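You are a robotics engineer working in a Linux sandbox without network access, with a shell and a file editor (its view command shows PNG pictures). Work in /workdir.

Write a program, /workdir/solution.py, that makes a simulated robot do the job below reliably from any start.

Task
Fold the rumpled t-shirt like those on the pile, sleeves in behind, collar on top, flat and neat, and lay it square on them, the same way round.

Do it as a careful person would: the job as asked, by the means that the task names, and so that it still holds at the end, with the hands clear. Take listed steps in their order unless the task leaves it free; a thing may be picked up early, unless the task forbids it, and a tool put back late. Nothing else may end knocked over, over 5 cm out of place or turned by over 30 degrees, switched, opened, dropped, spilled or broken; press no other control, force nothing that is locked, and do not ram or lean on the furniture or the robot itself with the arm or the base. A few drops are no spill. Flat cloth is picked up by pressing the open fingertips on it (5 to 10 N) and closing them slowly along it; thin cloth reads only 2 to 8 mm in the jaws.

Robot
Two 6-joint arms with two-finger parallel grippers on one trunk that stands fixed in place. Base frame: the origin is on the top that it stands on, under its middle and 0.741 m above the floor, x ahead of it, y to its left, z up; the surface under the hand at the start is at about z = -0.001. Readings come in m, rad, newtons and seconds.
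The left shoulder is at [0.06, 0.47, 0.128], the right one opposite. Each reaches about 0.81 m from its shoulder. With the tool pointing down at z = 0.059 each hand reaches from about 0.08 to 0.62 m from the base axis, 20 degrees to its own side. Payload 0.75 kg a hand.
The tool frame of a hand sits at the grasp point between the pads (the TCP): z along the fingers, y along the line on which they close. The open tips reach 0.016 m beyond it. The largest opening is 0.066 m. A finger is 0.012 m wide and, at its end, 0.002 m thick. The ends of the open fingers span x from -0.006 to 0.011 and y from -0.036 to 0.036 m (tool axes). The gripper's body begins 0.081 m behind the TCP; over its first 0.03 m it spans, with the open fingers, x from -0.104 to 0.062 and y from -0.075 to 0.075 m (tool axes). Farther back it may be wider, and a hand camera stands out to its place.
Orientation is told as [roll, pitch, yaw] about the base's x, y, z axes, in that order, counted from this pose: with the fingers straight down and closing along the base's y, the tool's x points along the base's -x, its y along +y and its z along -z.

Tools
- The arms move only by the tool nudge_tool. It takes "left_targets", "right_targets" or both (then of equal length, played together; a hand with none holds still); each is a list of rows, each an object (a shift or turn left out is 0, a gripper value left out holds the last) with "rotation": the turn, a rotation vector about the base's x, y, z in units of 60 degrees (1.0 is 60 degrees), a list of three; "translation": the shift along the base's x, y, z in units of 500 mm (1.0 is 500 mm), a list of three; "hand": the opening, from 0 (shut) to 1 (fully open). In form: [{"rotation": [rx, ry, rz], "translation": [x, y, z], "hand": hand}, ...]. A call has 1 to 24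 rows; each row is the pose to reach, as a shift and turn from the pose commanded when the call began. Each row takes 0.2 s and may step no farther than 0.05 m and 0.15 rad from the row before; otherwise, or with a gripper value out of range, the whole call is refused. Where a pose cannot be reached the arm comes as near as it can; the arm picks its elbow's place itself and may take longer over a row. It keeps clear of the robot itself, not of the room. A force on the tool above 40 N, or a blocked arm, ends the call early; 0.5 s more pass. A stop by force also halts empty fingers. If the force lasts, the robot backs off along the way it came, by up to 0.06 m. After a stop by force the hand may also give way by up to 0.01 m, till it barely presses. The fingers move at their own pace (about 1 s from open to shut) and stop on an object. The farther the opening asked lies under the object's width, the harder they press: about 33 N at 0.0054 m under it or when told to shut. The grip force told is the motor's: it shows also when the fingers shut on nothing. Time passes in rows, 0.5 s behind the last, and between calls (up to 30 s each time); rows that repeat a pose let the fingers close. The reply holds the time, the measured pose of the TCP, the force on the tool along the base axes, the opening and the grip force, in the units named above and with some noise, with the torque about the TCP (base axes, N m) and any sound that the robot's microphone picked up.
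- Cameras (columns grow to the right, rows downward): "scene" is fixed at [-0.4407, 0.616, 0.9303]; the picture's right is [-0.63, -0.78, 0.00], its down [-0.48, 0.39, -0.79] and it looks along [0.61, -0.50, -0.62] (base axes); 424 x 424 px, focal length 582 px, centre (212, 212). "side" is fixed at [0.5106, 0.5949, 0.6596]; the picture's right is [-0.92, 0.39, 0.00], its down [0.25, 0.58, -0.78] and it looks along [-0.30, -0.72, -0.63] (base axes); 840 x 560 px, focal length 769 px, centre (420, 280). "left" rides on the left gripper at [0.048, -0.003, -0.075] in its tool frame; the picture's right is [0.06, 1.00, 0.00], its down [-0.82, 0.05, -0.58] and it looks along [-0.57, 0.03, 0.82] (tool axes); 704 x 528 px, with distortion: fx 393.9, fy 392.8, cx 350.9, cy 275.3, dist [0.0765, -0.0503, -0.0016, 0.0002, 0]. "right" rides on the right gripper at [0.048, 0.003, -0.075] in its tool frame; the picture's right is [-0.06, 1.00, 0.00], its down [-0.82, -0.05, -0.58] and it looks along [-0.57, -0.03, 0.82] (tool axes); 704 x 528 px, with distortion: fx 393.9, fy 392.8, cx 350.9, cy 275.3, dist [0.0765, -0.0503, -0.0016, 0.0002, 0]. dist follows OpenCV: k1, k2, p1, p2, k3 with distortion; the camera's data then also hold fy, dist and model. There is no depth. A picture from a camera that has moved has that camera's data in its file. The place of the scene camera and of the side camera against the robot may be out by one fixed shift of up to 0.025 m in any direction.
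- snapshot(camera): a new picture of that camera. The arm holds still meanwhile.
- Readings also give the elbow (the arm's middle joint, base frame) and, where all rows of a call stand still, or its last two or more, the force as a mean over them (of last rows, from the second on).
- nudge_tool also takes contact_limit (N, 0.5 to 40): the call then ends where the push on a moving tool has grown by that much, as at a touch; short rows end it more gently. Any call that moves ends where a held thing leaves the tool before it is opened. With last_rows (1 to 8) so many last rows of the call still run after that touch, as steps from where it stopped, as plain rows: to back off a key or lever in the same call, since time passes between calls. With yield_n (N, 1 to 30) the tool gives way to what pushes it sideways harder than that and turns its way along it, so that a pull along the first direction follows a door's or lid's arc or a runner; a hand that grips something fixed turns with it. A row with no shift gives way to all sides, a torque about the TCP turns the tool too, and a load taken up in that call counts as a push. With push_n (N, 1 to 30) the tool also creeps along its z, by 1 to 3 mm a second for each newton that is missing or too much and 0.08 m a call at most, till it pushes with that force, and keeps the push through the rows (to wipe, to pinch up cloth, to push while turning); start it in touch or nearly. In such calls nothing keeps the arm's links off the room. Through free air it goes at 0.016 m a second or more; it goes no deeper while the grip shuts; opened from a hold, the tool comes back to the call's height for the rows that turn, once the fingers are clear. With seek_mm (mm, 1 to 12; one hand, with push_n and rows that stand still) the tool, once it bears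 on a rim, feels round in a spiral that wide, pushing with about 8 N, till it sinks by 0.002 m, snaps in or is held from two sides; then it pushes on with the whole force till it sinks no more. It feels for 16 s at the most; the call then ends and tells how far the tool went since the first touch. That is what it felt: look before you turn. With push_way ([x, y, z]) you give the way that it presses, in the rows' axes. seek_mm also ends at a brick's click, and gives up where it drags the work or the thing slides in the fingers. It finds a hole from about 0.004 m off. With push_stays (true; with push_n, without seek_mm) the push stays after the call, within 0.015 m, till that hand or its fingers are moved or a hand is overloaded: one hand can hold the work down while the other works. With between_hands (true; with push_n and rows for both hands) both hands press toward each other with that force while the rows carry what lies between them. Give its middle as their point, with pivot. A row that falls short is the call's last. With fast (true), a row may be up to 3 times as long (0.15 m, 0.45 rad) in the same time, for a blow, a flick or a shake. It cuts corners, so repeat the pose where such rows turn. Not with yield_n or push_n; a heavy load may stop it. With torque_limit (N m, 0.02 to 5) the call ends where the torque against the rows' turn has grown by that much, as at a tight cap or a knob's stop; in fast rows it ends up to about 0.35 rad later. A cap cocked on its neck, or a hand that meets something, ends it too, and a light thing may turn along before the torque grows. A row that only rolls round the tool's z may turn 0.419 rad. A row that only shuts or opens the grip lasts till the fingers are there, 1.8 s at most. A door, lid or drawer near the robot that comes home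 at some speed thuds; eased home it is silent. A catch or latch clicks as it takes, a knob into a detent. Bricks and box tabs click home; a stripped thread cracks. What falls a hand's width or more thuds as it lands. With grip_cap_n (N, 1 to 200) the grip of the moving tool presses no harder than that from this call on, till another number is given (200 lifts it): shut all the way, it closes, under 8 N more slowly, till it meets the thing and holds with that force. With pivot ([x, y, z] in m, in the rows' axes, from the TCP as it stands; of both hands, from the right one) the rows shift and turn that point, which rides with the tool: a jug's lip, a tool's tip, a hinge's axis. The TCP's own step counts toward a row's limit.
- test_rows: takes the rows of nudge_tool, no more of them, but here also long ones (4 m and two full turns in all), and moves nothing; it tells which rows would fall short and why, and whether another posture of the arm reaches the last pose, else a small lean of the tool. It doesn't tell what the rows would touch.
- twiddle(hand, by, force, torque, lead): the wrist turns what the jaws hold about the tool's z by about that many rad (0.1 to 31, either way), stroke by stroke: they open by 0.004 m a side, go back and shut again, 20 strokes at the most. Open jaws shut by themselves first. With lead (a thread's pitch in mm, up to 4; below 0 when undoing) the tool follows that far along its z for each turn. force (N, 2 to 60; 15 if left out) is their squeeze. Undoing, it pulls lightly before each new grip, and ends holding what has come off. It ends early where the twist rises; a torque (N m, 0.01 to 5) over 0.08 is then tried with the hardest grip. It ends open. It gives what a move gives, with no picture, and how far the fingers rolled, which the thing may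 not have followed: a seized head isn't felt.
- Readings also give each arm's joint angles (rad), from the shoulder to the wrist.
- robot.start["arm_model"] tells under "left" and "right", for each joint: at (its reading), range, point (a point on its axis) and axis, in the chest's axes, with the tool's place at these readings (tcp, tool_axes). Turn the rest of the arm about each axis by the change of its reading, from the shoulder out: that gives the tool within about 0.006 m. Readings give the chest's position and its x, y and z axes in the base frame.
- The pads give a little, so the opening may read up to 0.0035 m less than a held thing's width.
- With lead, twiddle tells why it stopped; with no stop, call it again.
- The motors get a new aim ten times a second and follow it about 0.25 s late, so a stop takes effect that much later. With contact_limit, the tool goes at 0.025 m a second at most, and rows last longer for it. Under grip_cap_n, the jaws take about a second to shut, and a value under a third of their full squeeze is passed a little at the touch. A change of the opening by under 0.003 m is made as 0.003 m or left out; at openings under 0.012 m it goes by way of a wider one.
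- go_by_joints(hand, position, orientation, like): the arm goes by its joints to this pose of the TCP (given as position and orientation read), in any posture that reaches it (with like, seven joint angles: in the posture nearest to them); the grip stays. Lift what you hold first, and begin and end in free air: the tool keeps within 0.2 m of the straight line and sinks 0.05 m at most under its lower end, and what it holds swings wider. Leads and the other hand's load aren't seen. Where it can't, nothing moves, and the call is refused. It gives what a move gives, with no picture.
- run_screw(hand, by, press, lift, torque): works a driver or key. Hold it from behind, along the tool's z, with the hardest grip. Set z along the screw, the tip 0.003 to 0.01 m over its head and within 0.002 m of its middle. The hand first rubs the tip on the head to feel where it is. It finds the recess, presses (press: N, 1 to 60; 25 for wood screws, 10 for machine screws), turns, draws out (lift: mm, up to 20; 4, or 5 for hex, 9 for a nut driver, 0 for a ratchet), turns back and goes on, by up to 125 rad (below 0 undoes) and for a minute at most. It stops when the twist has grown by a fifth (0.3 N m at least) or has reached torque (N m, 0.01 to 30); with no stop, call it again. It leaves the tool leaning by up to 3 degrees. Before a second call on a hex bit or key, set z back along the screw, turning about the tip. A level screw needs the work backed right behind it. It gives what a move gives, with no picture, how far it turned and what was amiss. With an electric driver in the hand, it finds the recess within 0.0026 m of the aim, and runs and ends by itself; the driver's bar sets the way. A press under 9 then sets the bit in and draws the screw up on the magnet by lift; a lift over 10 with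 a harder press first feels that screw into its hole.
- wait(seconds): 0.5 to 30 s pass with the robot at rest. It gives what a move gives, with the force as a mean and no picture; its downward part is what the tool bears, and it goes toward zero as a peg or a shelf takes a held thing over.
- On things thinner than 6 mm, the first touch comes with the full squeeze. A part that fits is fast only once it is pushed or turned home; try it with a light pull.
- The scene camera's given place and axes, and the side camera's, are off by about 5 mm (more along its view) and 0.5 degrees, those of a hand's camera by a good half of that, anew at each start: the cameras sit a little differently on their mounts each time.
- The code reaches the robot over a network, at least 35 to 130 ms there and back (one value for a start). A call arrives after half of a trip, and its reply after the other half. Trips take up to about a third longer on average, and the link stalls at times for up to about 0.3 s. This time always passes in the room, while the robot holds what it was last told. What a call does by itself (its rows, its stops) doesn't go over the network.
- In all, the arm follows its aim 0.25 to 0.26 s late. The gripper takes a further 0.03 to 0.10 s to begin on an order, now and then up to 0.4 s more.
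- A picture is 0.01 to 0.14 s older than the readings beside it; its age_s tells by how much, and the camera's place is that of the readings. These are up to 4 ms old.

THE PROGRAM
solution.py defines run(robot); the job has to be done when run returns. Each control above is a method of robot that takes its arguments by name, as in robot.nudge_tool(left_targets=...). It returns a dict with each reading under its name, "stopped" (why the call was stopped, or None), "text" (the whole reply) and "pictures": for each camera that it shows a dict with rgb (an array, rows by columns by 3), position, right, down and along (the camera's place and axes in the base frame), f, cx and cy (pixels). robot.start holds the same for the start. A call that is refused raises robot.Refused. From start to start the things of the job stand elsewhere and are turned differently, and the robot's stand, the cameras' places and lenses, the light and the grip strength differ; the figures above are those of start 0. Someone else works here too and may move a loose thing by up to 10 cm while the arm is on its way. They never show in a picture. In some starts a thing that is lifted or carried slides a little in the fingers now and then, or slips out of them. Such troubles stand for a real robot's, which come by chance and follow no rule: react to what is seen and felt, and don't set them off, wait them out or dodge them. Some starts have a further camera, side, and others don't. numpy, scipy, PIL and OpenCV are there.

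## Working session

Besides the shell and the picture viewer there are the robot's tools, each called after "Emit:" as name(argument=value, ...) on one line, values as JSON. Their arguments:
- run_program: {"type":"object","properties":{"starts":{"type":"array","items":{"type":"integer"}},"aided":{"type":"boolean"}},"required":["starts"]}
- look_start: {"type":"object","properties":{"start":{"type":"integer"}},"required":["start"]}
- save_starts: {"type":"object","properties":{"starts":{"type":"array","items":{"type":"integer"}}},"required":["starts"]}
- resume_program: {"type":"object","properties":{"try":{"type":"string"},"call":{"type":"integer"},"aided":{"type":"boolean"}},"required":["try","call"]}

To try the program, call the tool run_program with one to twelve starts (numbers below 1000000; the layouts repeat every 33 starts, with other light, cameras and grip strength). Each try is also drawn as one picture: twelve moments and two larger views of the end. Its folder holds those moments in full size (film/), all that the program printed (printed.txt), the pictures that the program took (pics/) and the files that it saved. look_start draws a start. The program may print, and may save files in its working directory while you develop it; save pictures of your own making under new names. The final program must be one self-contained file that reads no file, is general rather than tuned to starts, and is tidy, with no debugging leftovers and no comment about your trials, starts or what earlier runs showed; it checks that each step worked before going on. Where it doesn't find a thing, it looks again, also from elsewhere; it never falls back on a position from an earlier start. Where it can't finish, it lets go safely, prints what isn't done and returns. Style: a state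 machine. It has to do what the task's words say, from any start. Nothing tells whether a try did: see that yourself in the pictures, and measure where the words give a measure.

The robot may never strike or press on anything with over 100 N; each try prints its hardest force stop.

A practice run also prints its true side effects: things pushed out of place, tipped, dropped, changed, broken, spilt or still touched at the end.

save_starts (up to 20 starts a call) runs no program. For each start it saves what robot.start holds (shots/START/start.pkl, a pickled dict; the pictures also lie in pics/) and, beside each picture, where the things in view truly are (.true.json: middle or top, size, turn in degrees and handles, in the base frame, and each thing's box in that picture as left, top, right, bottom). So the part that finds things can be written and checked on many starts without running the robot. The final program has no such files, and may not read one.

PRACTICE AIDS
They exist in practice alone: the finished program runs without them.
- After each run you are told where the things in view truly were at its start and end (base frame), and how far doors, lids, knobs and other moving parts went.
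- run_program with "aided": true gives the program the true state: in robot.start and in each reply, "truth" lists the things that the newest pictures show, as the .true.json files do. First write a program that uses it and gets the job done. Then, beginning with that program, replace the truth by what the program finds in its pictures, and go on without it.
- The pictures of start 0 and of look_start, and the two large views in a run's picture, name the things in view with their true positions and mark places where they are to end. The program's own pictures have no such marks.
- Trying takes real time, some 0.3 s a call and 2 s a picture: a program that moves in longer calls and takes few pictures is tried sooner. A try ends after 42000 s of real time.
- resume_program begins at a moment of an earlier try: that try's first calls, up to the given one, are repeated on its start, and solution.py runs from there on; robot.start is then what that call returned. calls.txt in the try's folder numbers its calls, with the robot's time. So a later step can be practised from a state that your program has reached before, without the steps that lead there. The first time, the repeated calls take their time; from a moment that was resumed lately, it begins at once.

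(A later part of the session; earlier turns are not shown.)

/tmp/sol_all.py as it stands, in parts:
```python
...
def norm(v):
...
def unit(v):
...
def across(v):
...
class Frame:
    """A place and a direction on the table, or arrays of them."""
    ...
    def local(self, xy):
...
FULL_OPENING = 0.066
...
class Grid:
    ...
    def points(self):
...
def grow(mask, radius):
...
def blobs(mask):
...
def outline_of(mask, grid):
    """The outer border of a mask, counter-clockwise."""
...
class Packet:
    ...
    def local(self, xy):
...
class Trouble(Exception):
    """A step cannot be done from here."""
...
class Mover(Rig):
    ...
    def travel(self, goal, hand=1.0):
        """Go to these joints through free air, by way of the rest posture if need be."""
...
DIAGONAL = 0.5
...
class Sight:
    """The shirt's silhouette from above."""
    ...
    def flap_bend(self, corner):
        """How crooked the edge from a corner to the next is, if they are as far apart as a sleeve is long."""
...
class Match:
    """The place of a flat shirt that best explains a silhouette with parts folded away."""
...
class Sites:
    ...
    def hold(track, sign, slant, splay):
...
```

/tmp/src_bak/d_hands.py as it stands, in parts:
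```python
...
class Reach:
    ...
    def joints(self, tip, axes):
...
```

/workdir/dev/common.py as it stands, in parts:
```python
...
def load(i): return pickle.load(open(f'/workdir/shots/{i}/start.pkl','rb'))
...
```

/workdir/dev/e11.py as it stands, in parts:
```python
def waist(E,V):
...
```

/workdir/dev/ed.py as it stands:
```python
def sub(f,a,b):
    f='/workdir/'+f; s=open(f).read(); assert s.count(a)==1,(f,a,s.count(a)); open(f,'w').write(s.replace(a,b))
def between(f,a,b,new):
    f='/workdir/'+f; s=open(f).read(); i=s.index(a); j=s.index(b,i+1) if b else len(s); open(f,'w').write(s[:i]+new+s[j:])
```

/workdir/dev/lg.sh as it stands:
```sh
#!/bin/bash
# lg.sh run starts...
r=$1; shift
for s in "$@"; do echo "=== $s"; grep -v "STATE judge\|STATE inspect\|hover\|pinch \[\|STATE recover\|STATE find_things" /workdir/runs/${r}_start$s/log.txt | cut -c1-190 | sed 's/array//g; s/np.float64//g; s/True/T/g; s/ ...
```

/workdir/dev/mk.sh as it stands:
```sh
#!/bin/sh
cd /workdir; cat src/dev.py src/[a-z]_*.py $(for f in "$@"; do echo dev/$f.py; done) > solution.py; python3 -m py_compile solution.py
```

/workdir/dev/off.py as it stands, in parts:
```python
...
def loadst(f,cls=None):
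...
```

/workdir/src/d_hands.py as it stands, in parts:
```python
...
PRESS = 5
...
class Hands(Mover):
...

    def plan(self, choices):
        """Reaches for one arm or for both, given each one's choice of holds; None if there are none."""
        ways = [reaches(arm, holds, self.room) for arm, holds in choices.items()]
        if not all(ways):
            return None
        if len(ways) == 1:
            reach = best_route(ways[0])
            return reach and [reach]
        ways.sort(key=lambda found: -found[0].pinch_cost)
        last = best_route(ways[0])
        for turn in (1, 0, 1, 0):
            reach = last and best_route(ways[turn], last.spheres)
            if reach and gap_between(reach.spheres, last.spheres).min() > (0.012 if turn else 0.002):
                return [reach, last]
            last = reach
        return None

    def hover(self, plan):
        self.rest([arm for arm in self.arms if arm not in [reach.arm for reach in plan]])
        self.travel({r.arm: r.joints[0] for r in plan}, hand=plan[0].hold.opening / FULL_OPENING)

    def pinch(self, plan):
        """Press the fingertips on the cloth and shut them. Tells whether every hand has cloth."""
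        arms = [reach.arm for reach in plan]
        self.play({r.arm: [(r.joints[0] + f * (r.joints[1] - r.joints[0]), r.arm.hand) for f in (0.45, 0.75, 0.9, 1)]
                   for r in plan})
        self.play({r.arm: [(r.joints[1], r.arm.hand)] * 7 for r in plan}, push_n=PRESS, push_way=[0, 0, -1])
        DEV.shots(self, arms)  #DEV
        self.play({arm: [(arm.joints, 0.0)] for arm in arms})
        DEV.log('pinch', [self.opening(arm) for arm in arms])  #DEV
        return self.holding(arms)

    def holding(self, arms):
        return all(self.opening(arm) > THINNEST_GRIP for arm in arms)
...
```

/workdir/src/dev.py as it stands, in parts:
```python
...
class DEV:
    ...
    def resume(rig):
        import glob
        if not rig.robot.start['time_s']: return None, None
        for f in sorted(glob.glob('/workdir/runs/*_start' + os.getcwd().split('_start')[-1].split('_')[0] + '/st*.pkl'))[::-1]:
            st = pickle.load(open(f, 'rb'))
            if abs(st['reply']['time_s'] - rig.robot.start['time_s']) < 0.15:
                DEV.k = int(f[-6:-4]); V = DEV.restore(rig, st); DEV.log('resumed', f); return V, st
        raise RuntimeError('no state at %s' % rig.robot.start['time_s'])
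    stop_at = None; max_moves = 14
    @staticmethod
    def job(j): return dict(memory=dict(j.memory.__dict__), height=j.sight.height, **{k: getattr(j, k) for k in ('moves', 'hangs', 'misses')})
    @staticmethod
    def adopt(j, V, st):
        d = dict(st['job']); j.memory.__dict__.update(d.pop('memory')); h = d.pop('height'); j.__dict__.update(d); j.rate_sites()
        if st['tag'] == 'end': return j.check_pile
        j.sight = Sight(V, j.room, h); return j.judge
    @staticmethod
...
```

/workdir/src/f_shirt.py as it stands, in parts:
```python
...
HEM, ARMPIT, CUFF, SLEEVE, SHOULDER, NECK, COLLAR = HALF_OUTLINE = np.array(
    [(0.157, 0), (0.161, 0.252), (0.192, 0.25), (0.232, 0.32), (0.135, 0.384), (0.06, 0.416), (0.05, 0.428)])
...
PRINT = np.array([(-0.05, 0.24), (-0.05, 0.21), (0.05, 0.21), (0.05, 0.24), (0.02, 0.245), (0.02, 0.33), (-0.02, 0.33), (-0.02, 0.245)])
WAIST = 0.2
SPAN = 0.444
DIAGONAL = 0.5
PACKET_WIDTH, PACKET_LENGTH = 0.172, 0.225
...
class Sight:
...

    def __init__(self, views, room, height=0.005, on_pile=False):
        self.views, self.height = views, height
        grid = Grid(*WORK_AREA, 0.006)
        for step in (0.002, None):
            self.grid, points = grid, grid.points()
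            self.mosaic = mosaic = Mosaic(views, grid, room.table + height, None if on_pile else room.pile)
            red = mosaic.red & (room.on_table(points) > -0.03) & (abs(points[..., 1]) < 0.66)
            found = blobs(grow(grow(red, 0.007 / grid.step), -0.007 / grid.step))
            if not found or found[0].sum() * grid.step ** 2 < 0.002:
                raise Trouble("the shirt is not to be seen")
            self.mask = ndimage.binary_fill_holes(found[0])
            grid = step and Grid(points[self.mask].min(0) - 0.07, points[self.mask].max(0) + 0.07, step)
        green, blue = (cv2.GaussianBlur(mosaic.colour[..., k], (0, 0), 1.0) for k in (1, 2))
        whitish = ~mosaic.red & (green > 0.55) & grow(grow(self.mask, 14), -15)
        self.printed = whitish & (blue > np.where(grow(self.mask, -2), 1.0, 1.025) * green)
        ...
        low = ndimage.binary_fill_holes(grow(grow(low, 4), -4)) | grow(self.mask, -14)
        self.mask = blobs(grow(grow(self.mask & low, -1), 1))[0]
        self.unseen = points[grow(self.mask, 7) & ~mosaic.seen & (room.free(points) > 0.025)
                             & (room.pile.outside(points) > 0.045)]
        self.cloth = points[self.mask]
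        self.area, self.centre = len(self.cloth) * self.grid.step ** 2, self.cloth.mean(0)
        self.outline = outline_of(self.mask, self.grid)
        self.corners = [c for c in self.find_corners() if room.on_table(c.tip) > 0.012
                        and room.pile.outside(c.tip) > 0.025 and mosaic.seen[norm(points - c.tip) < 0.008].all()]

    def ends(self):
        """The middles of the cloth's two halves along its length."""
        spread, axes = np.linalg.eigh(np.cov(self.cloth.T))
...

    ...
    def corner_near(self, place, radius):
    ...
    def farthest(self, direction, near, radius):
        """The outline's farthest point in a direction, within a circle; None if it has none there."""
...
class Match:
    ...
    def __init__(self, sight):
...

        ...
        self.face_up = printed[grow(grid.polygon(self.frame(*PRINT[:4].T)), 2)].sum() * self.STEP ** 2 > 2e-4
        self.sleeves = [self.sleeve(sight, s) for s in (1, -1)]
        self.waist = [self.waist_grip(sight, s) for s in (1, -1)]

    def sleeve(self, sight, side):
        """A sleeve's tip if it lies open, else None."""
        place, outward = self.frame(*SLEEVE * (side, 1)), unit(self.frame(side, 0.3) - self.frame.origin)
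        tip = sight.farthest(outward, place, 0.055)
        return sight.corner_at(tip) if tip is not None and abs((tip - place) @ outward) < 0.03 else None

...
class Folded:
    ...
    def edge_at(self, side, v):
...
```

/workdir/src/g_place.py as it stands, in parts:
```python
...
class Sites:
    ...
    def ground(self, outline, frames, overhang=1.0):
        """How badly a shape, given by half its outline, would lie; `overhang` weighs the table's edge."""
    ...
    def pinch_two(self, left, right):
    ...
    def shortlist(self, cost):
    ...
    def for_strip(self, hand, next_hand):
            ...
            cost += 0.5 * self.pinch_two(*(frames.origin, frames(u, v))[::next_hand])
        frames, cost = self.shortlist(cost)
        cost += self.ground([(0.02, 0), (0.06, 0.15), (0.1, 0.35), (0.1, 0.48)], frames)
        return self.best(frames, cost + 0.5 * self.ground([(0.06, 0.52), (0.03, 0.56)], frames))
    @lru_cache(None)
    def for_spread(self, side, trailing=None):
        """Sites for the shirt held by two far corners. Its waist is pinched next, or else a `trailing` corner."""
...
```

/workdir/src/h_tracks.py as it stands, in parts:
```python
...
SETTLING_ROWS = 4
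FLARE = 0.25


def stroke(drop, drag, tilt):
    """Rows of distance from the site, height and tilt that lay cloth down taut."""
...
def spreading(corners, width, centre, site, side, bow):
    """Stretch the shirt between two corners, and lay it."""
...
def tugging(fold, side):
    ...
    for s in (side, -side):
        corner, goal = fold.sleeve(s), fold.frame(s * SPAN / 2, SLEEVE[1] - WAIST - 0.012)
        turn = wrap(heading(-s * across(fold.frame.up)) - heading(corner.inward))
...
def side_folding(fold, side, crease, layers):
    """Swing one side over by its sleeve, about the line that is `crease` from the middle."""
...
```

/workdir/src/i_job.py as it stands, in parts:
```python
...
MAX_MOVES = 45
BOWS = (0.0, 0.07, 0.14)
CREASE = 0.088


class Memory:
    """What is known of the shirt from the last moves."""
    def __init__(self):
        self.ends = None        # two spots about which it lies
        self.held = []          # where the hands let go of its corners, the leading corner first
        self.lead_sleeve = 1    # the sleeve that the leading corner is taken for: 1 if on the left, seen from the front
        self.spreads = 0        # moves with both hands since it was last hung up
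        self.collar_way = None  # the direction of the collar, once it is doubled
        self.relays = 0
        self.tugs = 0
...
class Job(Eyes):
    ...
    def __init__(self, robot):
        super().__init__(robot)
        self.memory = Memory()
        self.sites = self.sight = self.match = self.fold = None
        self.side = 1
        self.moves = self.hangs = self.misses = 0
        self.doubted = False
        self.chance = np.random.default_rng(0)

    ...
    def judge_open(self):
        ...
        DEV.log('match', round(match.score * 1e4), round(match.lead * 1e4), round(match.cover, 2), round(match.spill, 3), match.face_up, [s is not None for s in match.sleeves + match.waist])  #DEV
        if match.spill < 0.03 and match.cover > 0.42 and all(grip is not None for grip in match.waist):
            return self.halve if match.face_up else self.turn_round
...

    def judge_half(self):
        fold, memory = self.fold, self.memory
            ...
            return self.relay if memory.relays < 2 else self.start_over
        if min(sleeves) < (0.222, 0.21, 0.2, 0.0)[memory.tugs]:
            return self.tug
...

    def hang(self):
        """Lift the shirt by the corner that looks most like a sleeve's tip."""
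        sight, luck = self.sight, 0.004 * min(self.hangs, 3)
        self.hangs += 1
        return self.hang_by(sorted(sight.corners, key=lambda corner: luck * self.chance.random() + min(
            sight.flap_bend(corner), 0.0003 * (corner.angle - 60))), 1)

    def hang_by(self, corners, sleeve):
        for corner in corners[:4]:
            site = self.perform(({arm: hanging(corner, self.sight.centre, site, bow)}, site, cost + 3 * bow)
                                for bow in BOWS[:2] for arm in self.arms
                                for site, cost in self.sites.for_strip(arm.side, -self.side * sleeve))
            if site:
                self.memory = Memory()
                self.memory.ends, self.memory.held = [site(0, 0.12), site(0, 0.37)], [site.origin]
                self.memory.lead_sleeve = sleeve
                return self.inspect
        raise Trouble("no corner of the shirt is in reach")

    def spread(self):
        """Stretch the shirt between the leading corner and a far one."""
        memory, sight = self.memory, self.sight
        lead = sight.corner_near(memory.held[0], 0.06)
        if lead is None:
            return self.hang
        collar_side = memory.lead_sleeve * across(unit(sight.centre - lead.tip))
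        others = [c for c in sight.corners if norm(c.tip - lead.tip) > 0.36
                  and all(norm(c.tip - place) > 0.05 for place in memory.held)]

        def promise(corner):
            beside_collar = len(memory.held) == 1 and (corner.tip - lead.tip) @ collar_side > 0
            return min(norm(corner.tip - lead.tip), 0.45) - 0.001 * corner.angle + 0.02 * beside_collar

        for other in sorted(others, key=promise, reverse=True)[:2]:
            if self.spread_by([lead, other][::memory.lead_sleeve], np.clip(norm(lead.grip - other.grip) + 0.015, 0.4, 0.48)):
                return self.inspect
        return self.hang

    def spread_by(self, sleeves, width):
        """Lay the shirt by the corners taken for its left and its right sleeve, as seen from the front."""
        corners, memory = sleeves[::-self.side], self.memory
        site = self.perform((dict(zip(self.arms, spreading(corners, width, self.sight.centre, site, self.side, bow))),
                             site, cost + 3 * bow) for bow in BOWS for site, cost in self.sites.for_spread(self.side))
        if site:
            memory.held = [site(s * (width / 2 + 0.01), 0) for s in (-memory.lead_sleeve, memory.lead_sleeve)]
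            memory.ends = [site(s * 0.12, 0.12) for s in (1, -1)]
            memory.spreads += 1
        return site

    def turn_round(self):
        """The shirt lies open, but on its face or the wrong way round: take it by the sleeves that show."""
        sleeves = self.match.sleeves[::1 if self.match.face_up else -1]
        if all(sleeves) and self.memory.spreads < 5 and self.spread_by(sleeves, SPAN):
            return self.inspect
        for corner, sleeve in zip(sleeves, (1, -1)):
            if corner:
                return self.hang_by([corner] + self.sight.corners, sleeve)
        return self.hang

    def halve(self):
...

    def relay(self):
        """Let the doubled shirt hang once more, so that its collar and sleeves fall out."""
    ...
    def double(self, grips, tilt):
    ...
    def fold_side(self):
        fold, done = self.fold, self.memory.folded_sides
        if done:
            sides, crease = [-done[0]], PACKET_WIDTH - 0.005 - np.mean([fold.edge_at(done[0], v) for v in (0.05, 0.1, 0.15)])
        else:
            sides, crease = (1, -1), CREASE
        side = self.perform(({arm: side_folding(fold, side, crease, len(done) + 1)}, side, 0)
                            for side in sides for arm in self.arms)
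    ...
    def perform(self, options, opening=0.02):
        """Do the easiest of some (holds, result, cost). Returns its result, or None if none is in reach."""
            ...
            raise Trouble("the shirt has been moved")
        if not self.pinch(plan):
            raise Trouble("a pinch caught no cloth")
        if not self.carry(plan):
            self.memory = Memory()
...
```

View /workdir/pics/m.png

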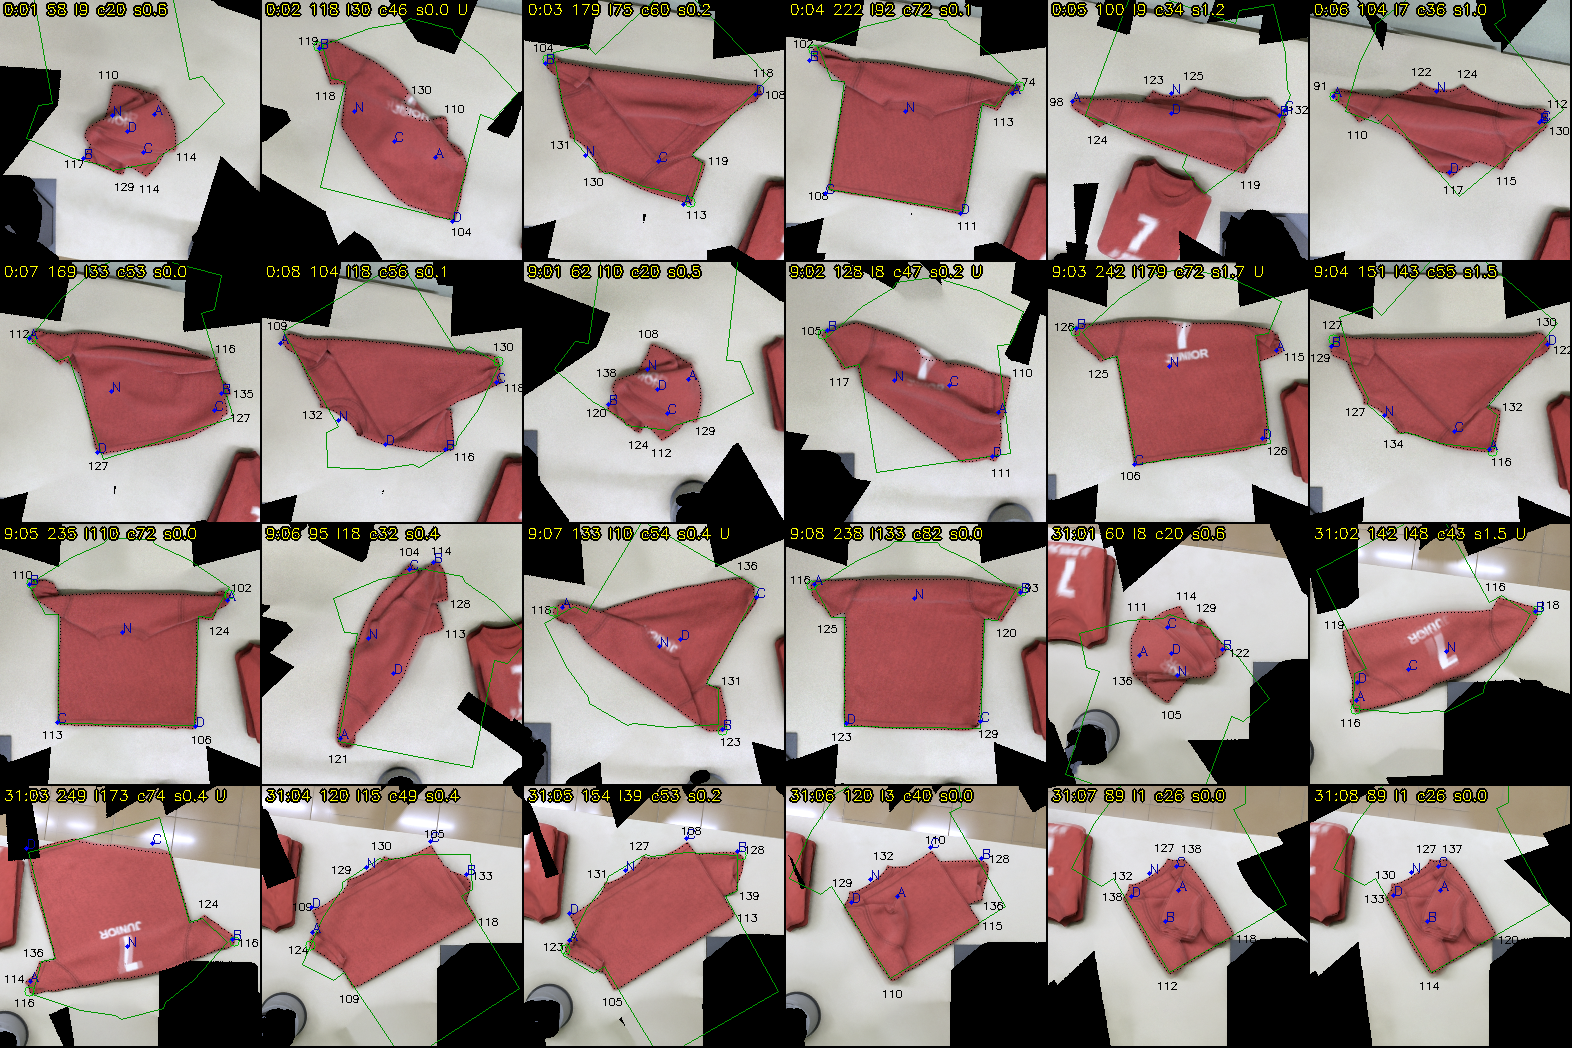

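```bash
cd /workdir && dev/lg.sh 040 0 9 31 13 | cut -c1-200
```

```text
=== 0

M1 c61] match 59 9 .2 .006 F [FFFF] hang .95 
M2 c84] match 119 31 .46 .0 T [TFTF] spread .41 
M3 c108] match 179 75 .6 .002 F [TTTF] spread .38 
M4 c133] match 222 92 .73 .001 F [TTTT] turn_round inf 2.91 
M5 c155] match 100 9 .35 .012 F [FFFT] spread 1.03 
M6 c186] match 104 8 .37 .01 F [TFTF] spread .5 
M7 c210] match 169 34 .54 .0 F [TFTF] spread .39 
M8 c235] match 104 18 .57 .001 F [TFFT] hang 1.18 
M9 c258] match 88 6 .38 .018 F [TFFF] spread .48 
M10 c283] match 147 58 .57 .013 F [TTTF] spread .36 
M11 c308] match 194 71 .69 .007 F [TTTT] turn_round inf 3.37 
M12 c330] match 109 25 .4 .028 T [TTFF] spread .93 
M13 c355] match 273 253 .75 .006 T [TTTT] halve 1.58 
M14 c378] half [.323 .221 .226 .244 .213] tug .05 
M15 c400] half [.325 .221 .223 .245 .223] fold_side .05 
=== 9

M1 c61] match 63 10 .2 .005 F [FFFF] hang .88 
M2 c82] match 128 9 .47 .002 T [TFFF] spread .41 
M3 c106] match 242 180 .72 .017 T [TFTF] spread .32 
M4 c130] match 152 43 .56 .015 F [TTTF] spread .37 
M5 c155] match 236 111 .72 .0 F [TTTT] turn_round inf 3.33 
M6 c177] match 95 19 .33 .004 F [FFTF] spread 1.05 
M7 c202] match 133 11 .55 .004 T [TTTF] spread .3 
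M8 c226] match 239 133 .82 .0 F [TTTT] turn_round inf 3.22 
M9 c248] match 97 3 .44 .004 F [TFFF] spread .71 
M10 c273] match 222 135 .75 .003 F [TTTF] spread .3 
M11 c297] match 236 120 .75 .001 T [TTTT] halve 1.14 
M12 c321] half [.315 .224 .229 .203 .174] tug .12 TROUBLE a pinch caught no cloth 
M13 c343] half [.316 .222 .225 .213 .173] relay 1.12 
M14 c367] half [.319 .235 .235 .208 .184] tug .16 
M15 c390] half [.318 .228 .229 .217 .247] fold_side .12 
=== 31

M1 c61] match 60 9 .21 .006 F [FFFF] hang 1.04 
M2 c79] match 143 48 .43 .015 T [TTFF] spread 2.3 
M3 c102] match 250 174 .75 .004 T [TTTT] halve 8.43 
M4 c125] half [.325 .225 .228 .201 .193] tug .11 
M5 c147] half [.326 .221 .225 .212 .25 ] fold_side .15 
M6 c166] sides [.244 .221] [.123 .125 .123 .12  .121] [.123 .187 .208 .17  .123] fold_side .05 
M7 c185] sides [.175 .22 ] [.089 .091 .089 .088 .088] [.088 .09  .089 .088 .085] stack inf start_over hang 1.13 TROUBLE a pinch caught no cloth 
M8 c228] match 89 1 .26 .0 F [FFFF] hang 1.13 TROUBLE a pinch caught no cloth 
M9 c246] match 89 1 .26 .0 F [FFFF] hang 1.12 
M10 c265] match 94 3 .36 .008 F [FFFF] spread 2.5 
M11 c288] match 140 28 .52 .003 F [TFTF] spread 2.72 TROUBLE a pinch caught no cloth 
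M12 c309] match 137 22 .52 .005 F [TFTF] spread 2.81 
M13 c332] match 93 3 .39 .023 F [FFFT] spread 2.05 
M14 c359] match 90 6 .3 .012 F [TFFF] hang 1.18 
M15 c378] match 79 7 .32 .015 F [FFFT] spread 2.4 
=== 13

M1 c61] match 58 8 .21 .004 F [FFFF] hang .97 
M2 c82] match 150 31 .45 .023 T [TTFF] spread 1.69 
M3 c108] match 246 133 .76 .004 T [TTTT] halve 1.62 TROUBLE the cloth slippedor an arm was stopped 
M4 c135] match 118 16 .35 .001 F [TFFF] spread 2.32 
M5 c158] match 218 115 .61 .0 T [FTFT] spread 1.89 
M6 c187] match 110 7 .48 .012 F [FFFF] spread hang 1.92 
M7 c208] match 106 6 .33 .009 T [TTFF] spread 2.43 
M8 c232] match 215 124 .68 .0 T [TTTF] spread 1.98 
M9 c256] match 148 7 .64 .006 F [TTTT] turn_round inf 1.31 
M10 c279] match 126 19 .35 .003 T [FTFF] spread 2.54 
M11 c303] match 243 149 .73 .003 T [TTTT] halve 1.64 
M12 c327] half [.319 .217 .209 .236 .202] tug .09 
M13 c350] half [.322 .216 .208 .239 .235] fold_side .08 
M14 c370] sides [.236 .213] [.119 .182 .199 .161 .117] [.12  .126 .127 .127 .124] fold_side 1.1 
M15 c389] sides [.162 .21 ] [.083 .088 .089 .086 .084] [.083 .09  .092 .09  .086] stack 3.08 
```

```bash
cd /workdir/dev && cat t15.py; cat > t16.py <<'E'
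from off import *
for f in sys.argv[1:]:
    E,V,st=loadst(f); S=Sight(V,E.room); M=Match(S)
    u,v=M.frame.local(S.grid.points()[S.printed]).T; k=(abs(u)<0.06)&(abs(v-0.225)<0.04)
    low=np.percentile(v[k&(abs(u)>0.024)],5) if (k&(abs(u)>0.024)).sum()>20 else np.nan
    ou,ov=M.frame.local(S.outline).T; out=[]
    for s in (1,-1):
        e=(abs(ov-0.18)<0.03)&(abs(s*ou-0.161)<0.02); eu=np.median(s*ou[e])
        m=(abs(s*ou-eu-0.010)<0.003)&(ov>0.19)&(ov<0.3); out.append(ov[m].min() if m.any() else np.nan)
    top=np.median(ov[(abs(ou)<0.1)&(ov>0.25)]); hem=np.median(ov[(abs(ou)<0.1)&(ov<0.15)])
    T=M.frame.local(np.array(st['truth']['own_corners'])[:,:2])
    print(f[8:],'text %.3f n %d wid %.3f'%(low,k.sum(),np.ptp(u[k]) if k.any() else 0),'pit',np.array(out),'top %.3f hem %.3f'%(top,hem),'true hem',T[:2,1],'| pit-text',np.array(out)-low)
E
python3 t16.py ../runs/040_start{1,3,4,7,20,24,31,13}/st03.pkl ../runs/040_start0/st{04,11,13}.pkl ../runs/040_start9/st{03,05,08,11}.pkl ../runs/040_start13/st11.pkl ../runs/040_start14/st03.pkl 2>&1 | grep -v Warn
```

```text
from off import *
# measure flat outline/print from T states with truth
for f in sys.argv[1:]:
    E,V,st=loadst(f); S=Sight(V,E.room); M=Match(S); T=np.array(st['truth']['own_corners']); P=M.frame.local(S.grid.points()[S.printed]); t=P[(P[:,1]<0.25)&(abs(P[:,0])>0.02)]
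    k=int(f[-6:-4]); L=[l for l in open(os.path.dirname(f)+'/log.txt').read().split('MARK %d '%k)[1].split('\n') if ' half ' in l][0].split('half')[1]
    u,v=M.frame.local(S.outline).T; e=[(abs(v-0.19)<0.04)&(abs(s*u-0.16)<0.02) for s in (1,-1)]
    print(f[17:],'hem',np.round(1e3*M.frame.local(T[:2,:2])[:,1]),np.round(T[:2,2]*1e3),'text v',np.round(1e3*np.percentile(t[:,1],[5,50,95])),'u',np.round(1e3*np.percentile(t[:,0],[1,99])),'slope %.2f'%np.polyfit(t[:,0],t[:,1],1)[0],'edges',np.round([np.polyfit(v[k],u[k],1)[0] for k in e],2),L)
040_start1/st03.pkl text 0.219 n 524 wid 0.097 pit [0.247 0.234] top 0.314 hem -0.003 true hem [-0.003 -0.002] | pit-text [0.028 0.015]
040_start3/st03.pkl text 0.219 n 551 wid 0.098 pit [0.255 0.25 ] top 0.356 hem -0.004 true hem [-0.01 -0.01] | pit-text [0.036 0.03 ]
040_start4/st03.pkl text 0.230 n 508 wid 0.100 pit [0.258 0.252] top 0.361 hem 0.039 true hem [0.036 0.022] | pit-text [0.028 0.022]
040_start7/st03.pkl text 0.231 n 530 wid 0.099 pit [0.262 0.248] top 0.356 hem 0.045 true hem [0.058 0.002] | pit-text [0.031 0.018]
040_start20/st03.pkl text 0.218 n 566 wid 0.098 pit [0.255 0.254] top 0.330 hem -0.003 true hem [-0.01  -0.008] | pit-text [0.036 0.035]
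040_start24/st03.pkl text 0.217 n 582 wid 0.099 pit [0.246 0.243] top 0.340 hem -0.002 true hem [ 0.016 -0.009] | pit-text [0.03  0.026]
040_start31/st03.pkl text 0.219 n 597 wid 0.099 pit [0.251 0.254] top 0.340 hem 0.024 true hem [ 0.054 -0.012] | pit-text [0.032 0.035]
040_start13/st03.pkl text 0.216 n 552 wid 0.097 pit [0.25  0.252] top 0.351 hem 0.045 true hem [ 0.09  -0.008] | pit-text [0.034 0.036]
040_start0/st04.pkl text nan n 0 wid 0.000 pit [0.252 0.247] top 0.307 hem -0.002 true hem [-0.011 -0.006] | pit-text [nan nan]
040_start0/st11.pkl text nan n 0 wid 0.000 pit [0.24  0.247] top 0.301 hem -0.002 true hem [-0.005 -0.003] | pit-text [nan nan]
040_start0/st13.pkl text 0.220 n 537 wid 0.098 pit [0.243 0.257] top 0.313 hem -0.003 true hem [-0.004 -0.003] | pit-text [0.023 0.038]
040_start9/st03.pkl text 0.221 n 560 wid 0.097 pit [0.254 0.192] top 0.300 hem -0.004 true hem [0.001 0.015] | pit-text [ 0.033 -0.028]
040_start9/st05.pkl text nan n 0 wid 0.000 pit [0.254 0.248] top 0.303 hem -0.004 true hem [ 0.001 -0.002] | pit-text [nan nan]
040_start9/st08.pkl text nan n 0 wid 0.000 pit [0.26  0.253] top 0.341 hem -0.002 true hem [0.017 0.006] | pit-text [nan nan]
040_start9/st11.pkl text 0.215 n 144 wid 0.066 pit [0.26  0.248] top 0.317 hem -0.004 true hem [ 0.007 -0.002] | pit-text [0.044 0.033]
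040_start13/st11.pkl text 0.219 n 549 wid 0.099 pit [0.25  0.256] top 0.332 hem 0.018 true hem [0.052 0.004] | pit-text [0.032 0.037]
040_start14/st03.pkl text 0.217 n 570 wid 0.100 pit [0.254 0.25 ] top 0.347 hem -0.005 true hem [-0.006 -0.009] | pit-text [0.037 0.033]
```

```bash
cd /workdir/dev && cat > /tmp/e.py <<'E'
import sys; sys.path.insert(0,'/workdir/dev')
from ed import *
f='src/f_shirt.py'
sub(f,'WAIST = 0.2\n','LETTERS_FOOT = 0.219\nWAIST = 0.2\n')
sub(f,'''        self.sleeves = [self.sleeve(sight, s) for s in (1, -1)]
''','''        self.align(sight.grid.points()[sight.printed])
        self.sleeves = [self.sleeve(sight, s) for s in (1, -1)]
''')
sub(f,'''    def sleeve(self, sight, side):
''','''    def align(self, printed):
        """Slide the frame along the shirt to suit the lettering, if all of that shows."""
        u, v = self.frame.local(printed).T
        letters = (abs(abs(u) - 0.042) < 0.018) & (abs(v - LETTERS_FOOT - 0.008) < 0.035)
        if letters.sum() > 80 and np.ptp(u[letters]) > 0.085:
            self.frame = Frame(self.frame(0, np.percentile(v[letters], 5) - LETTERS_FOOT), self.frame.up)

    def sleeve(self, sight, side):
''')
sub(f,'''        self.mask = blobs(grow(grow(self.mask & low, -1), 1))[0]
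''','''        self.mask = self.largest(grow(grow(self.mask & low, -1), 1))
''')
sub(f,'''            found = blobs(grow(grow(red, 0.007 / grid.step), -0.007 / grid.step))
            if not found or found[0].sum() * grid.step ** 2 < 0.002:
                raise Trouble("the shirt is not to be seen")
            self.mask = ndimage.binary_fill_holes(found[0])
''','''            self.mask = ndimage.binary_fill_holes(self.largest(grow(grow(red, 0.007 / grid.step), -0.007 / grid.step)))
''')
sub(f,'''    def ends(self):
''','''    def largest(self, mask):
        found = blobs(mask)
        if not found or found[0].sum() * self.grid.step ** 2 < 0.002:
            raise Trouble("the shirt is not to be seen")
        return found[0]

    def ends(self):
''')
sub(f,'height=0.005, on_pile=False):','height=0.005):')
sub(f,'None if on_pile else room.pile','room.pile')
sub(f,'''        self.outline = outline_of(self.mask, self.grid)
''','''        self.print_area = self.printed.sum() * self.grid.step ** 2
        self.outline = outline_of(self.mask, self.grid)
''')

f='src/h_tracks.py'
sub(f,"fold.frame(s * SPAN / 2, SLEEVE[1] - WAIST - 0.012)","fold.frame(s * TUGGED_SLEEVE[0], TUGGED_SLEEVE[1])")
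sub(f,"FLARE = 0.25\n","FLARE = 0.25\nTUGGED_SLEEVE = (0.236, 0.12)\n")

f='src/g_place.py'
between(f,'    def for_spread(','        frames, cost = self.shortlist(cost)\n        cost += self.ground([(0.235','''    def for_spread(self, side):
        """Sites for the shirt held by two far corners, where its waist is to be pinched next."""
        frames = self.frames
        cost = self.stroke(frames, SPAN / 2, SLEEVE[1], side)
        cost += self.pinch_two(*(frames(s * side * HEM[0], SLEEVE[1] - WAIST) for s in (1, -1)))
''')

f='src/i_job.py'
sub(f,'CREASE = 0.088\n','# A fold comes to lie this much farther in than the line about which the hand swings.\nCREASE_SLIP = 0.008\n')
sub(f,'''        self.collar_way = None ''','''        self.flap_on_top = False  # whether the part above the sleeves has fallen on top, where it hides the print
        self.collar_way = None ''')
between(f,'        if match.spill < 0.03 and match.cover > 0.42','    def judge_half','''        match.face_up |= memory.flap_on_top and self.sight.print_area < 1e-4
        if match.spill < 0.03 and match.cover > 0.42 and match.lead > 0.005:
            if all(grip is not None for grip in match.waist):
                return self.halve if match.face_up else self.turn_over
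            if match.face_up and match.lead > 0.01 and all(match.sleeves) and memory.spreads < 4:
                return self.straighten
        return self.spread if memory.held and memory.spreads < 3 else self.hang

''')
sub(f,"(0.222, 0.21, 0.2, 0.0)[memory.tugs]","(0.236, 0.23, 0.222, 0.0)[memory.tugs]")
between(f,'    def spread(self):','    def relay(self):','''    def spread(self):
        """Stretch the shirt between a corner that was held and a far one."""
        memory, sight = self.memory, self.sight
        leads = [(sight.corner_near(place, 0.06), sleeve) for place, sleeve in memory.held]
        pairs = [(lead, sleeve, other) for lead, sleeve in leads if lead for other in sight.corners
                 if norm(other.tip - lead.tip) > 0.3 and all(norm(other.tip - place) > 0.05 for place, _ in memory.held)]

        def promise(pair):
            lead, sleeve, other = pair
            line = other.tip - lead.tip
            beside_collar = len(leads) == 1 and sleeve * line @ across(sight.centre - lead.tip) > 0
            return min(norm(line), 0.45) - 0.001 * other.angle + 0.02 * beside_collar

        if len(leads) == 1 and pairs and norm(sight.outline - leads[0][0].tip).max() < SHORTEST_STRIP:
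            # The shirt did not hang by a true corner, but its lowest point was one.
            return self.hang_by([other for _, _, other in sorted(pairs, key=lambda p: -norm(p[2].tip - p[0].tip))], 1)
        for lead, sleeve, other in sorted(pairs, key=promise, reverse=True)[:3]:
            distance = norm(lead.grip - other.grip)
            if distance > 0.34 and self.spread_by([lead, other][::sleeve], np.clip(distance + 0.015, 0.4, 0.48)):
                return self.inspect
        return self.hang

    def spread_by(self, sleeves, width):
        """Lay the shirt by the corners taken for its left and its right sleeve, as seen from the front."""
        corners, memory = sleeves[::-self.side], self.memory
        site = self.perform((dict(zip(self.arms, spreading(corners, width, self.sight.centre, site, self.side, bow))),
                             site, cost + 3 * bow) for bow in BOWS for site, cost in self.sites.for_spread(self.side))
        if site:
            trailing = (self.sight.outline - sleeves[0].grip) @ across(unit(sleeves[0].grip - sleeves[1].grip))
            if trailing.min() < -0.05:
                memory.flap_on_top = 0.06 < trailing.max() < 0.14 and trailing.min() < -0.16
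            memory.held = [(site(-s * (width / 2 + 0.01), 0), s) for s in (1, -1)]
            memory.ends = [site(s * 0.12, 0.12) for s in (1, -1)]
            memory.spreads += 1
        return site

    def straighten(self):
        """The shirt lies open but askew: lay it again by its sleeves."""
        return self.inspect if self.spread_by(self.match.sleeves, SPAN) else self.hang

    def turn_over(self):
        """The shirt lies open on its face, or out of reach: hang it by a sleeve."""
        for corner, sleeve in zip(self.match.sleeves[::1 if self.match.face_up else -1], (1, -1)):
            if corner:
                return self.hang_by([corner] + self.sight.corners, sleeve)
        return self.hang

    def halve(self):
        return self.double(np.array(self.match.waist[::-self.side]), 0.0) or self.turn_over

''')
sub(f,'''                self.memory = Memory()
                self.memory.ends, self.memory.held = [site(0, 0.12), site(0, 0.37)], [site.origin]
                self.memory.lead_sleeve = sleeve
                return self.inspect''','''                self.note_strip(site, sleeve)
                return self.inspect''')
sub(f,'''    def spread(self):''','''    def note_strip(self, site, sleeve):
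        self.memory = Memory()
        self.memory.ends, self.memory.held = [site(0, 0.12), site(0, 0.37)], [(site.origin, sleeve)]

    def spread(self):''')
sub(f,'''                self.memory.ends, self.memory.held = [site(0, 0.12), site(0, 0.37)], [site.origin]
                self.memory.lead_sleeve = -self.side * arm.side
''','''                self.note_strip(site, -self.side * arm.side)
''')
between(f,'        self.ends = None  ','        self.relays = 0','''        self.ends = None          # two spots about which it lies
        self.held = []            # where its corners were let go, each with the sleeve that it is taken for (1: left)
        self.spreads = 0          # moves with both hands since it was last hung up
        self.flap_on_top = False  # whether the part above the sleeves has fallen on top, where it hides the print
        self.collar_way = None    # the direction of the collar, once it is doubled
''')
sub(f,'BOWS = (0.0','SHORTEST_STRIP = 0.47\nBOWS = (0.0')
between(f,'        if done:\n            sides, crease','        side = self.perform(({arm: side_folding','''        sides, crease = (1, -1), PACKET_WIDTH / 2
        if done:
            sides, crease = [-done[0]], PACKET_WIDTH - np.mean([fold.edge_at(done[0], v) for v in (0.05, 0.1, 0.15)])
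''')
sub(f,'side_folding(fold, side, crease, len','side_folding(fold, side, crease + CREASE_SLIP, len')
E
python3 /tmp/e.py; cat > t17.py <<'E'
from off import *
for f in sorted(glob.glob('../runs/040_start*/st*.pkl')):
    st=pickle.load(open(f,'rb')); m=st['job']['memory']
    if len(m['held'])==1 and m['collar_way'] is None:
        E,V,st=loadst(f); S=Sight(V,E.room); c=S.corner_near(m['held'][0],0.06); T=np.array(st['truth']['own_corners']+[st['truth']['neck']])[:,:2]
        if c: d=norm(T-c.tip); far=S.outline[norm(S.outline-c.tip).argmax()]; e=norm(T-far); print(f[12:],'len %.3f'%norm(far-c.tip),'lead','CDABN'[d.argmin()],round(d.min(),3),'far','CDABN'[e.argmin()],round(e.min(),3))
E
python3 t17.py
```

```text
start0/st02.pkl len 0.507 lead B 0.005 far D 0.006
start0/st05.pkl len 0.494 lead A 0.006 far B 0.025
start0/st09.pkl len 0.510 lead A 0.01 far C 0.003
start0/st12.pkl len 0.492 lead B 0.002 far A 0.028
start1/st02.pkl len 0.475 lead B 0.008 far A 0.028
start13/st02.pkl len 0.485 lead B 0.01 far A 0.013
start13/st04.pkl len 0.419 lead C 0.064 far A 0.007
start13/st07.pkl len 0.463 lead A 0.03 far B 0.009
start13/st10.pkl len 0.469 lead B 0.01 far A 0.011
start14/st02.pkl len 0.486 lead B 0.009 far A 0.011
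start14/st07.pkl len 0.511 lead A 0.012 far C 0.002
start14/st09.pkl len 0.498 lead B 0.014 far A 0.011
start14/st12.pkl len 0.498 lead A 0.013 far B 0.008
start2/st02.pkl len 0.483 lead B 0.011 far A 0.016
start20/st02.pkl len 0.481 lead B 0.006 far A 0.009
start24/st02.pkl len 0.485 lead B 0.008 far A 0.015
start3/st02.pkl len 0.485 lead B 0.005 far A 0.012
start31/st02.pkl len 0.479 lead B 0.004 far A 0.014
start31/st10.pkl len 0.469 lead N 0.03 far D 0.004
start31/st15.pkl len 0.479 lead N 0.033 far D 0.022
start4/st02.pkl len 0.480 lead B 0.016 far A 0.013
start7/st02.pkl len 0.475 lead B 0.006 far A 0.021
start9/st02.pkl len 0.492 lead B 0.015 far D 0.01
start9/st06.pkl len 0.477 lead A 0.018 far B 0.013
start9/st09.pkl len 0.503 lead B 0.003 far D 0.003
```

```bash
cd /workdir/dev && cat > /tmp/e.py <<'E'
import sys; sys.path.insert(0,'/workdir/dev')
from ed import *
f='src/i_job.py'
sub(f,'SHORTEST_STRIP = 0.47\n','')
between(f,'        if len(leads) == 1 and pairs and norm','        for lead, sleeve, other in sorted(pairs','')
sub(f,'''        return self.spread if memory.held and memory.spreads < 3 else self.hang
''','''        if memory.lowest is not None:
            return self.hang_by_lowest
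        return self.spread if memory.held and memory.spreads < 3 else self.hang
''')
sub(f,'''        self.spreads = 0 ''','''        self.lowest = None        # where its lowest point came to lie, if it hung by an unknown spot
        self.spreads = 0 ''')
between(f,'    def hang(self):','    def hang_by(self','''    def hang(self):
        """Lift the shirt by the corner that looks most like a sleeve's tip; a guess that failed once is not trusted."""
        sight, luck = self.sight, 0.004 * min(self.hangs, 3)
        return self.hang_by(sorted(sight.corners, key=lambda corner: luck * self.chance.random() + min(
            sight.flap_bend(corner), 0.0003 * (corner.angle - 60))), None if self.hangs else 1)

    def hang_by_lowest(self):
        """Whatever the shirt hung by, its lowest point was a true corner."""
        return self.hang_by(sorted(self.sight.corners, key=lambda corner: norm(corner.tip - self.memory.lowest)), 1)

''')
sub(f,'-self.side * sleeve))','-self.side * (sleeve or 1)))')
sub(f,'''                self.note_strip(site, sleeve)
''','''                self.hangs += 1
                self.note_strip(site, sleeve)
''')
sub(f,'''        self.memory.ends, self.memory.held = [site(0, 0.12), site(0, 0.37)], [(site.origin, sleeve)]
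''','''        self.memory.ends = [site(0, 0.12), site(0, 0.37)]
        if sleeve:
            self.memory.held = [(site.origin, sleeve)]
        else:
            self.memory.lowest = site(0, 1.3 * DIAGONAL)
''')
sub(f,'self.note_strip(site, -self.side * arm.side)','self.note_strip(site, None)')
# misses
sub(f,'''        if not self.pinch(plan):
            raise Trouble("a pinch caught no cloth")
''','''        if not self.pinch(plan):
            raise Trouble("a pinch caught no cloth")
''')
sub(f,'self.moves = self.hangs = self.misses = 0','self.moves = self.hangs = 0')
f='src/d_hands.py'
sub(f,'''    def plan(self, choices):''','''    misses = 0

    def plan(self, choices):''')
sub(f,'''        self.travel({r.arm: r.joints[0] for r in plan}, hand=plan[0].hold.opening / FULL_OPENING)
''','''        opening = plan[0].hold.opening + 0.01 * min(self.misses, 2)
        self.travel({r.arm: r.joints[0] for r in plan}, hand=opening / FULL_OPENING)
''')
sub(f,'''for r in plan}, push_n=PRESS, push_way=[0, 0, -1])''','''for r in plan},
                  push_n=PRESS + 2 * min(self.misses, 2), push_way=[0, 0, -1])''')
sub(f,'''        return self.holding(arms)

    def holding''','''        self.misses = 0 if self.holding(arms) else self.misses + 1
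        return not self.misses

    def holding''')
sub(f,'Press the fingertips on the cloth and shut them. Tells','Press the fingertips on the cloth, more firmly after a miss, and shut them. Tells')
E
python3 /tmp/e.py; cd /workdir; grep -h "pinch \[" runs/040_start*/log.txt | sed 's/.*pinch //' | tr -d '[],' | tr ' ' '\n' | sort -n | awk '{printf "%s ", $1*1000}'; echo; cd dev; python3 - <<'E'
import pickle,glob
# upgrade old marks to the new memory format
import numpy as np
for f in glob.glob('../runs/04*_start*/st*.pkl'):
    st=pickle.load(open(f,'rb')); m=st['job']['memory']
    if 'lead_sleeve' in m:
        s=m.pop('lead_sleeve'); m['held']=list(zip(m['held'],(s,-s))); pickle.dump(st,open(f,'wb'))
E
python3 dry.py ../runs/040_start0/st0{1,2,3,4}.pkl ../runs/040_start9/st0{3,4,7}.pkl ../runs/040_start31/st0{3,4,5,6,7}.pkl ../runs/040_start7/st03.pkl 2>&1 | cut -c1-250
```

```text
0 0 0 0 0.7 1.2 1.3 1.6 1.7 1.7 1.8 1.8 1.8 1.9 1.9 1.9 1.9 1.9 1.9 1.9 2 2.1 2.1 2.1 2.1 2.1 2.1 2.1 2.1 2.1 2.2 2.2 2.2 2.2 2.2 2.2 2.2 2.2 2.2 2.2 2.2 2.2 2.2 2.2 2.2 2.2 2.2 2.2 2.2 2.2 2.2 2.2 2.2 2.2 2.2 2.2 2.2 2.3 2.3 2.3 2.3 2.3 2.3 2.3 2.3 2.3 2.4 2.4 2.4 2.4 2.4 2.4 2.4 2.4 2.4 2.4 2.4 2.4 2.4 2.4 2.4 2.4 2.4 2.4 2.4 2.4 2.4 2.4 2.4 2.4 2.4 2.4 2.4 2.4 2.5 2.5 2.5 2.6 2.6 2.6 2.6 2.6 2.6 2.6 2.6 2.6 2.6 2.6 2.6 2.7 2.7 2.7 2.7 2.7 2.7 2.7 2.7 2.7 2.7 2.7 2.8 2.8 2.8 2.9 2.9 2.9 2.9 2.9 2.9 3 3 3 3 3 3 3 3.1 3.1 3.1 3.1 3.2 3.2 3.2 3.2 3.2 3.2 3.2 3.2 3.2 3.2 3.3 3.3 3.3 3.3 3.4 3.4 3.4 3.5 3.5 3.6 3.6 3.6 3.7 3.7 3.7 3.8 3.8 3.9 4 4 4.1 4.1 4.3 4.3 4.4 4.4 4.5 4.5 4.5 4.8 5.4 5.4 6.2 6.2 6.4 6.5 6.5 6.5 6.8 6.8 6.9 7.4 7.6 7.7 
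== ../runs/040_start0/st01.pkl
judge judge_open match 59 9 0.2 0.006 False [False, False, False, False]
hang plan 1.01 [('left', 0.81, array([0.229, 0.282]), array([0.465, 0.435]), 48)]
== ../runs/040_start0/st02.pkl
judge judge_open match 119 31 0.46 0.0 True [True, False, True, False]
spread plan 0.43 [('right', 0.23, array([0.179, 0.061]), array([ 0.494, -0.148]), 39), ('left', 0.2, array([0.566, 0.36 ]), array([0.556, 0.328]), 39)]
== ../runs/040_start0/st03.pkl
judge judge_open match 179 75 0.6 0.002 False [True, True, True, False]
spread plan 0.38 [('right', 0.17, array([0.24, 0.01]), array([ 0.495, -0.139]), 40), ('left', 0.21, array([0.558, 0.324]), array([0.555, 0.319]), 40)]
== ../runs/040_start0/st04.pkl
judge judge_open match 222 92 0.73 0.001 False [True, True, True, True]
turn_over plan 3.16 [('right', 2.89, array([ 0.49 , -0.132]), array([ 0.405, -0.03 ]), 69)]
== ../runs/040_start9/st03.pkl
judge judge_open match 242 180 0.72 0.017 True [True, False, True, False]
spread plan 0.37 [('right', 0.25, array([ 0.482, -0.143]), array([ 0.495, -0.13 ]), 40), ('left', 0.11, array([0.198, 0.173]), array([0.495, 0.31 ]), 40)]
== ../runs/040_start9/st04.pkl
judge judge_open match 152 43 0.56 0.015 False [True, True, True, False]
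spread plan 0.38 [('right', 0.16, array([ 0.257, -0.025]), array([ 0.495, -0.129]), 40), ('left', 0.21, array([0.481, 0.335]), array([0.495, 0.309]), 40)]
== ../runs/040_start9/st07.pkl
judge judge_open match 133 11 0.55 0.004 True [True, True, True, False]
spread plan 0.3 [('right', 0.11, array([ 0.157, -0.029]), array([ 0.495, -0.148]), 39), ('left', 0.19, array([0.425, 0.347]), array([0.495, 0.328]), 39)]
== ../runs/040_start31/st03.pkl
judge judge_open match 250 174 0.75 0.004 True [True, True, True, True]
halve plan 3.63 [('right', 0.5, array([ 0.302, -0.404]), array([ 0.224, -0.429]), 30), ('left', 1.66, array([ 0.225, -0.117]), array([ 0.076, -0.171]), 30)]
== ../runs/040_start31/st04.pkl
judge judge_half half [0.325 0.225 0.228 0.201 0.193]
tug plan 0.09 [('right', 0.02, array([ 0.303, -0.422]), array([ 0.36 , -0.452]), 7), ('left', 0.07, array([ 0.161, -0.074]), array([ 0.127, -0.042]), 7)]
== ../runs/040_start31/st05.pkl
judge judge_half half [0.326 0.221 0.225 0.212 0.25 ]
tug plan 0.25 [('right', 0.01, array([ 0.338, -0.439]), array([ 0.348, -0.429]), 7), ('left', 0.24, array([ 0.126, -0.052]), array([ 0.099, -0.029]), 7)]
== ../runs/040_start31/st06.pkl
judge judge_sides sides [0.244 0.221] [0.123 0.125 0.123 0.12  0.121] [0.123 0.187 0.208 0.17  0.123]
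fold_side plan 0.05 [('right', 0.05, array([ 0.336, -0.431]), array([ 0.184, -0.196]), 16)]
== ../runs/040_start31/st07.pkl
judge judge_sides sides [0.175 0.22 ] [0.089 0.091 0.089 0.088 0.088] [0.088 0.09  0.089 0.088 0.085]
stack plan 0.71 [('right', 0.19, array([ 0.177, -0.352]), array([ 0.393, -0.037]), 41), ('left', 0.52, array([ 0.103, -0.227]), array([0.41 , 0.119]), 41)]
== ../runs/040_start7/st03.pkl
judge judge_open match 235 145 0.76 0.003 True [True, True, True, True]
halve plan 1.23 [('right', 0.17, array([ 0.283, -0.279]), array([ 0.112, -0.278]), 31), ('left', 0.5, array([0.196, 0.005]), array([0.188, 0.008]), 31)]
```

```bash
cd /workdir/dev && cat > /tmp/e.py <<'E'
import sys; sys.path.insert(0,'/workdir/dev')
from ed import *
sub('src/f_shirt.py','sight.farthest(outward, place, 0.055)','sight.farthest(outward, place, 0.07)')
sub('src/f_shirt.py','@ outward) < 0.03 else None','@ outward) < 0.045 else None')
sub('src/dev.py',"('moves', 'hangs', 'misses')","('moves', 'hangs')")
sub('src/dev.py',"max_moves = 14","max_moves = 13")
E
python3 /tmp/e.py; python3 dry.py ../runs/040_start9/st03.pkl | cut -c1-200; cd ..; dev/mk.sh
```

```text
== ../runs/040_start9/st03.pkl
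judge judge_open match 242 180 0.72 0.017 True [True, False, True, False]
spread plan 0.37 [('right', 0.25, array([ 0.482, -0.143]), array([ 0.495, -0.13 ]), 40), ('left', 0.11, array([0.198, 0.173]), array([0.495, 0.31 ]), 40)]
```

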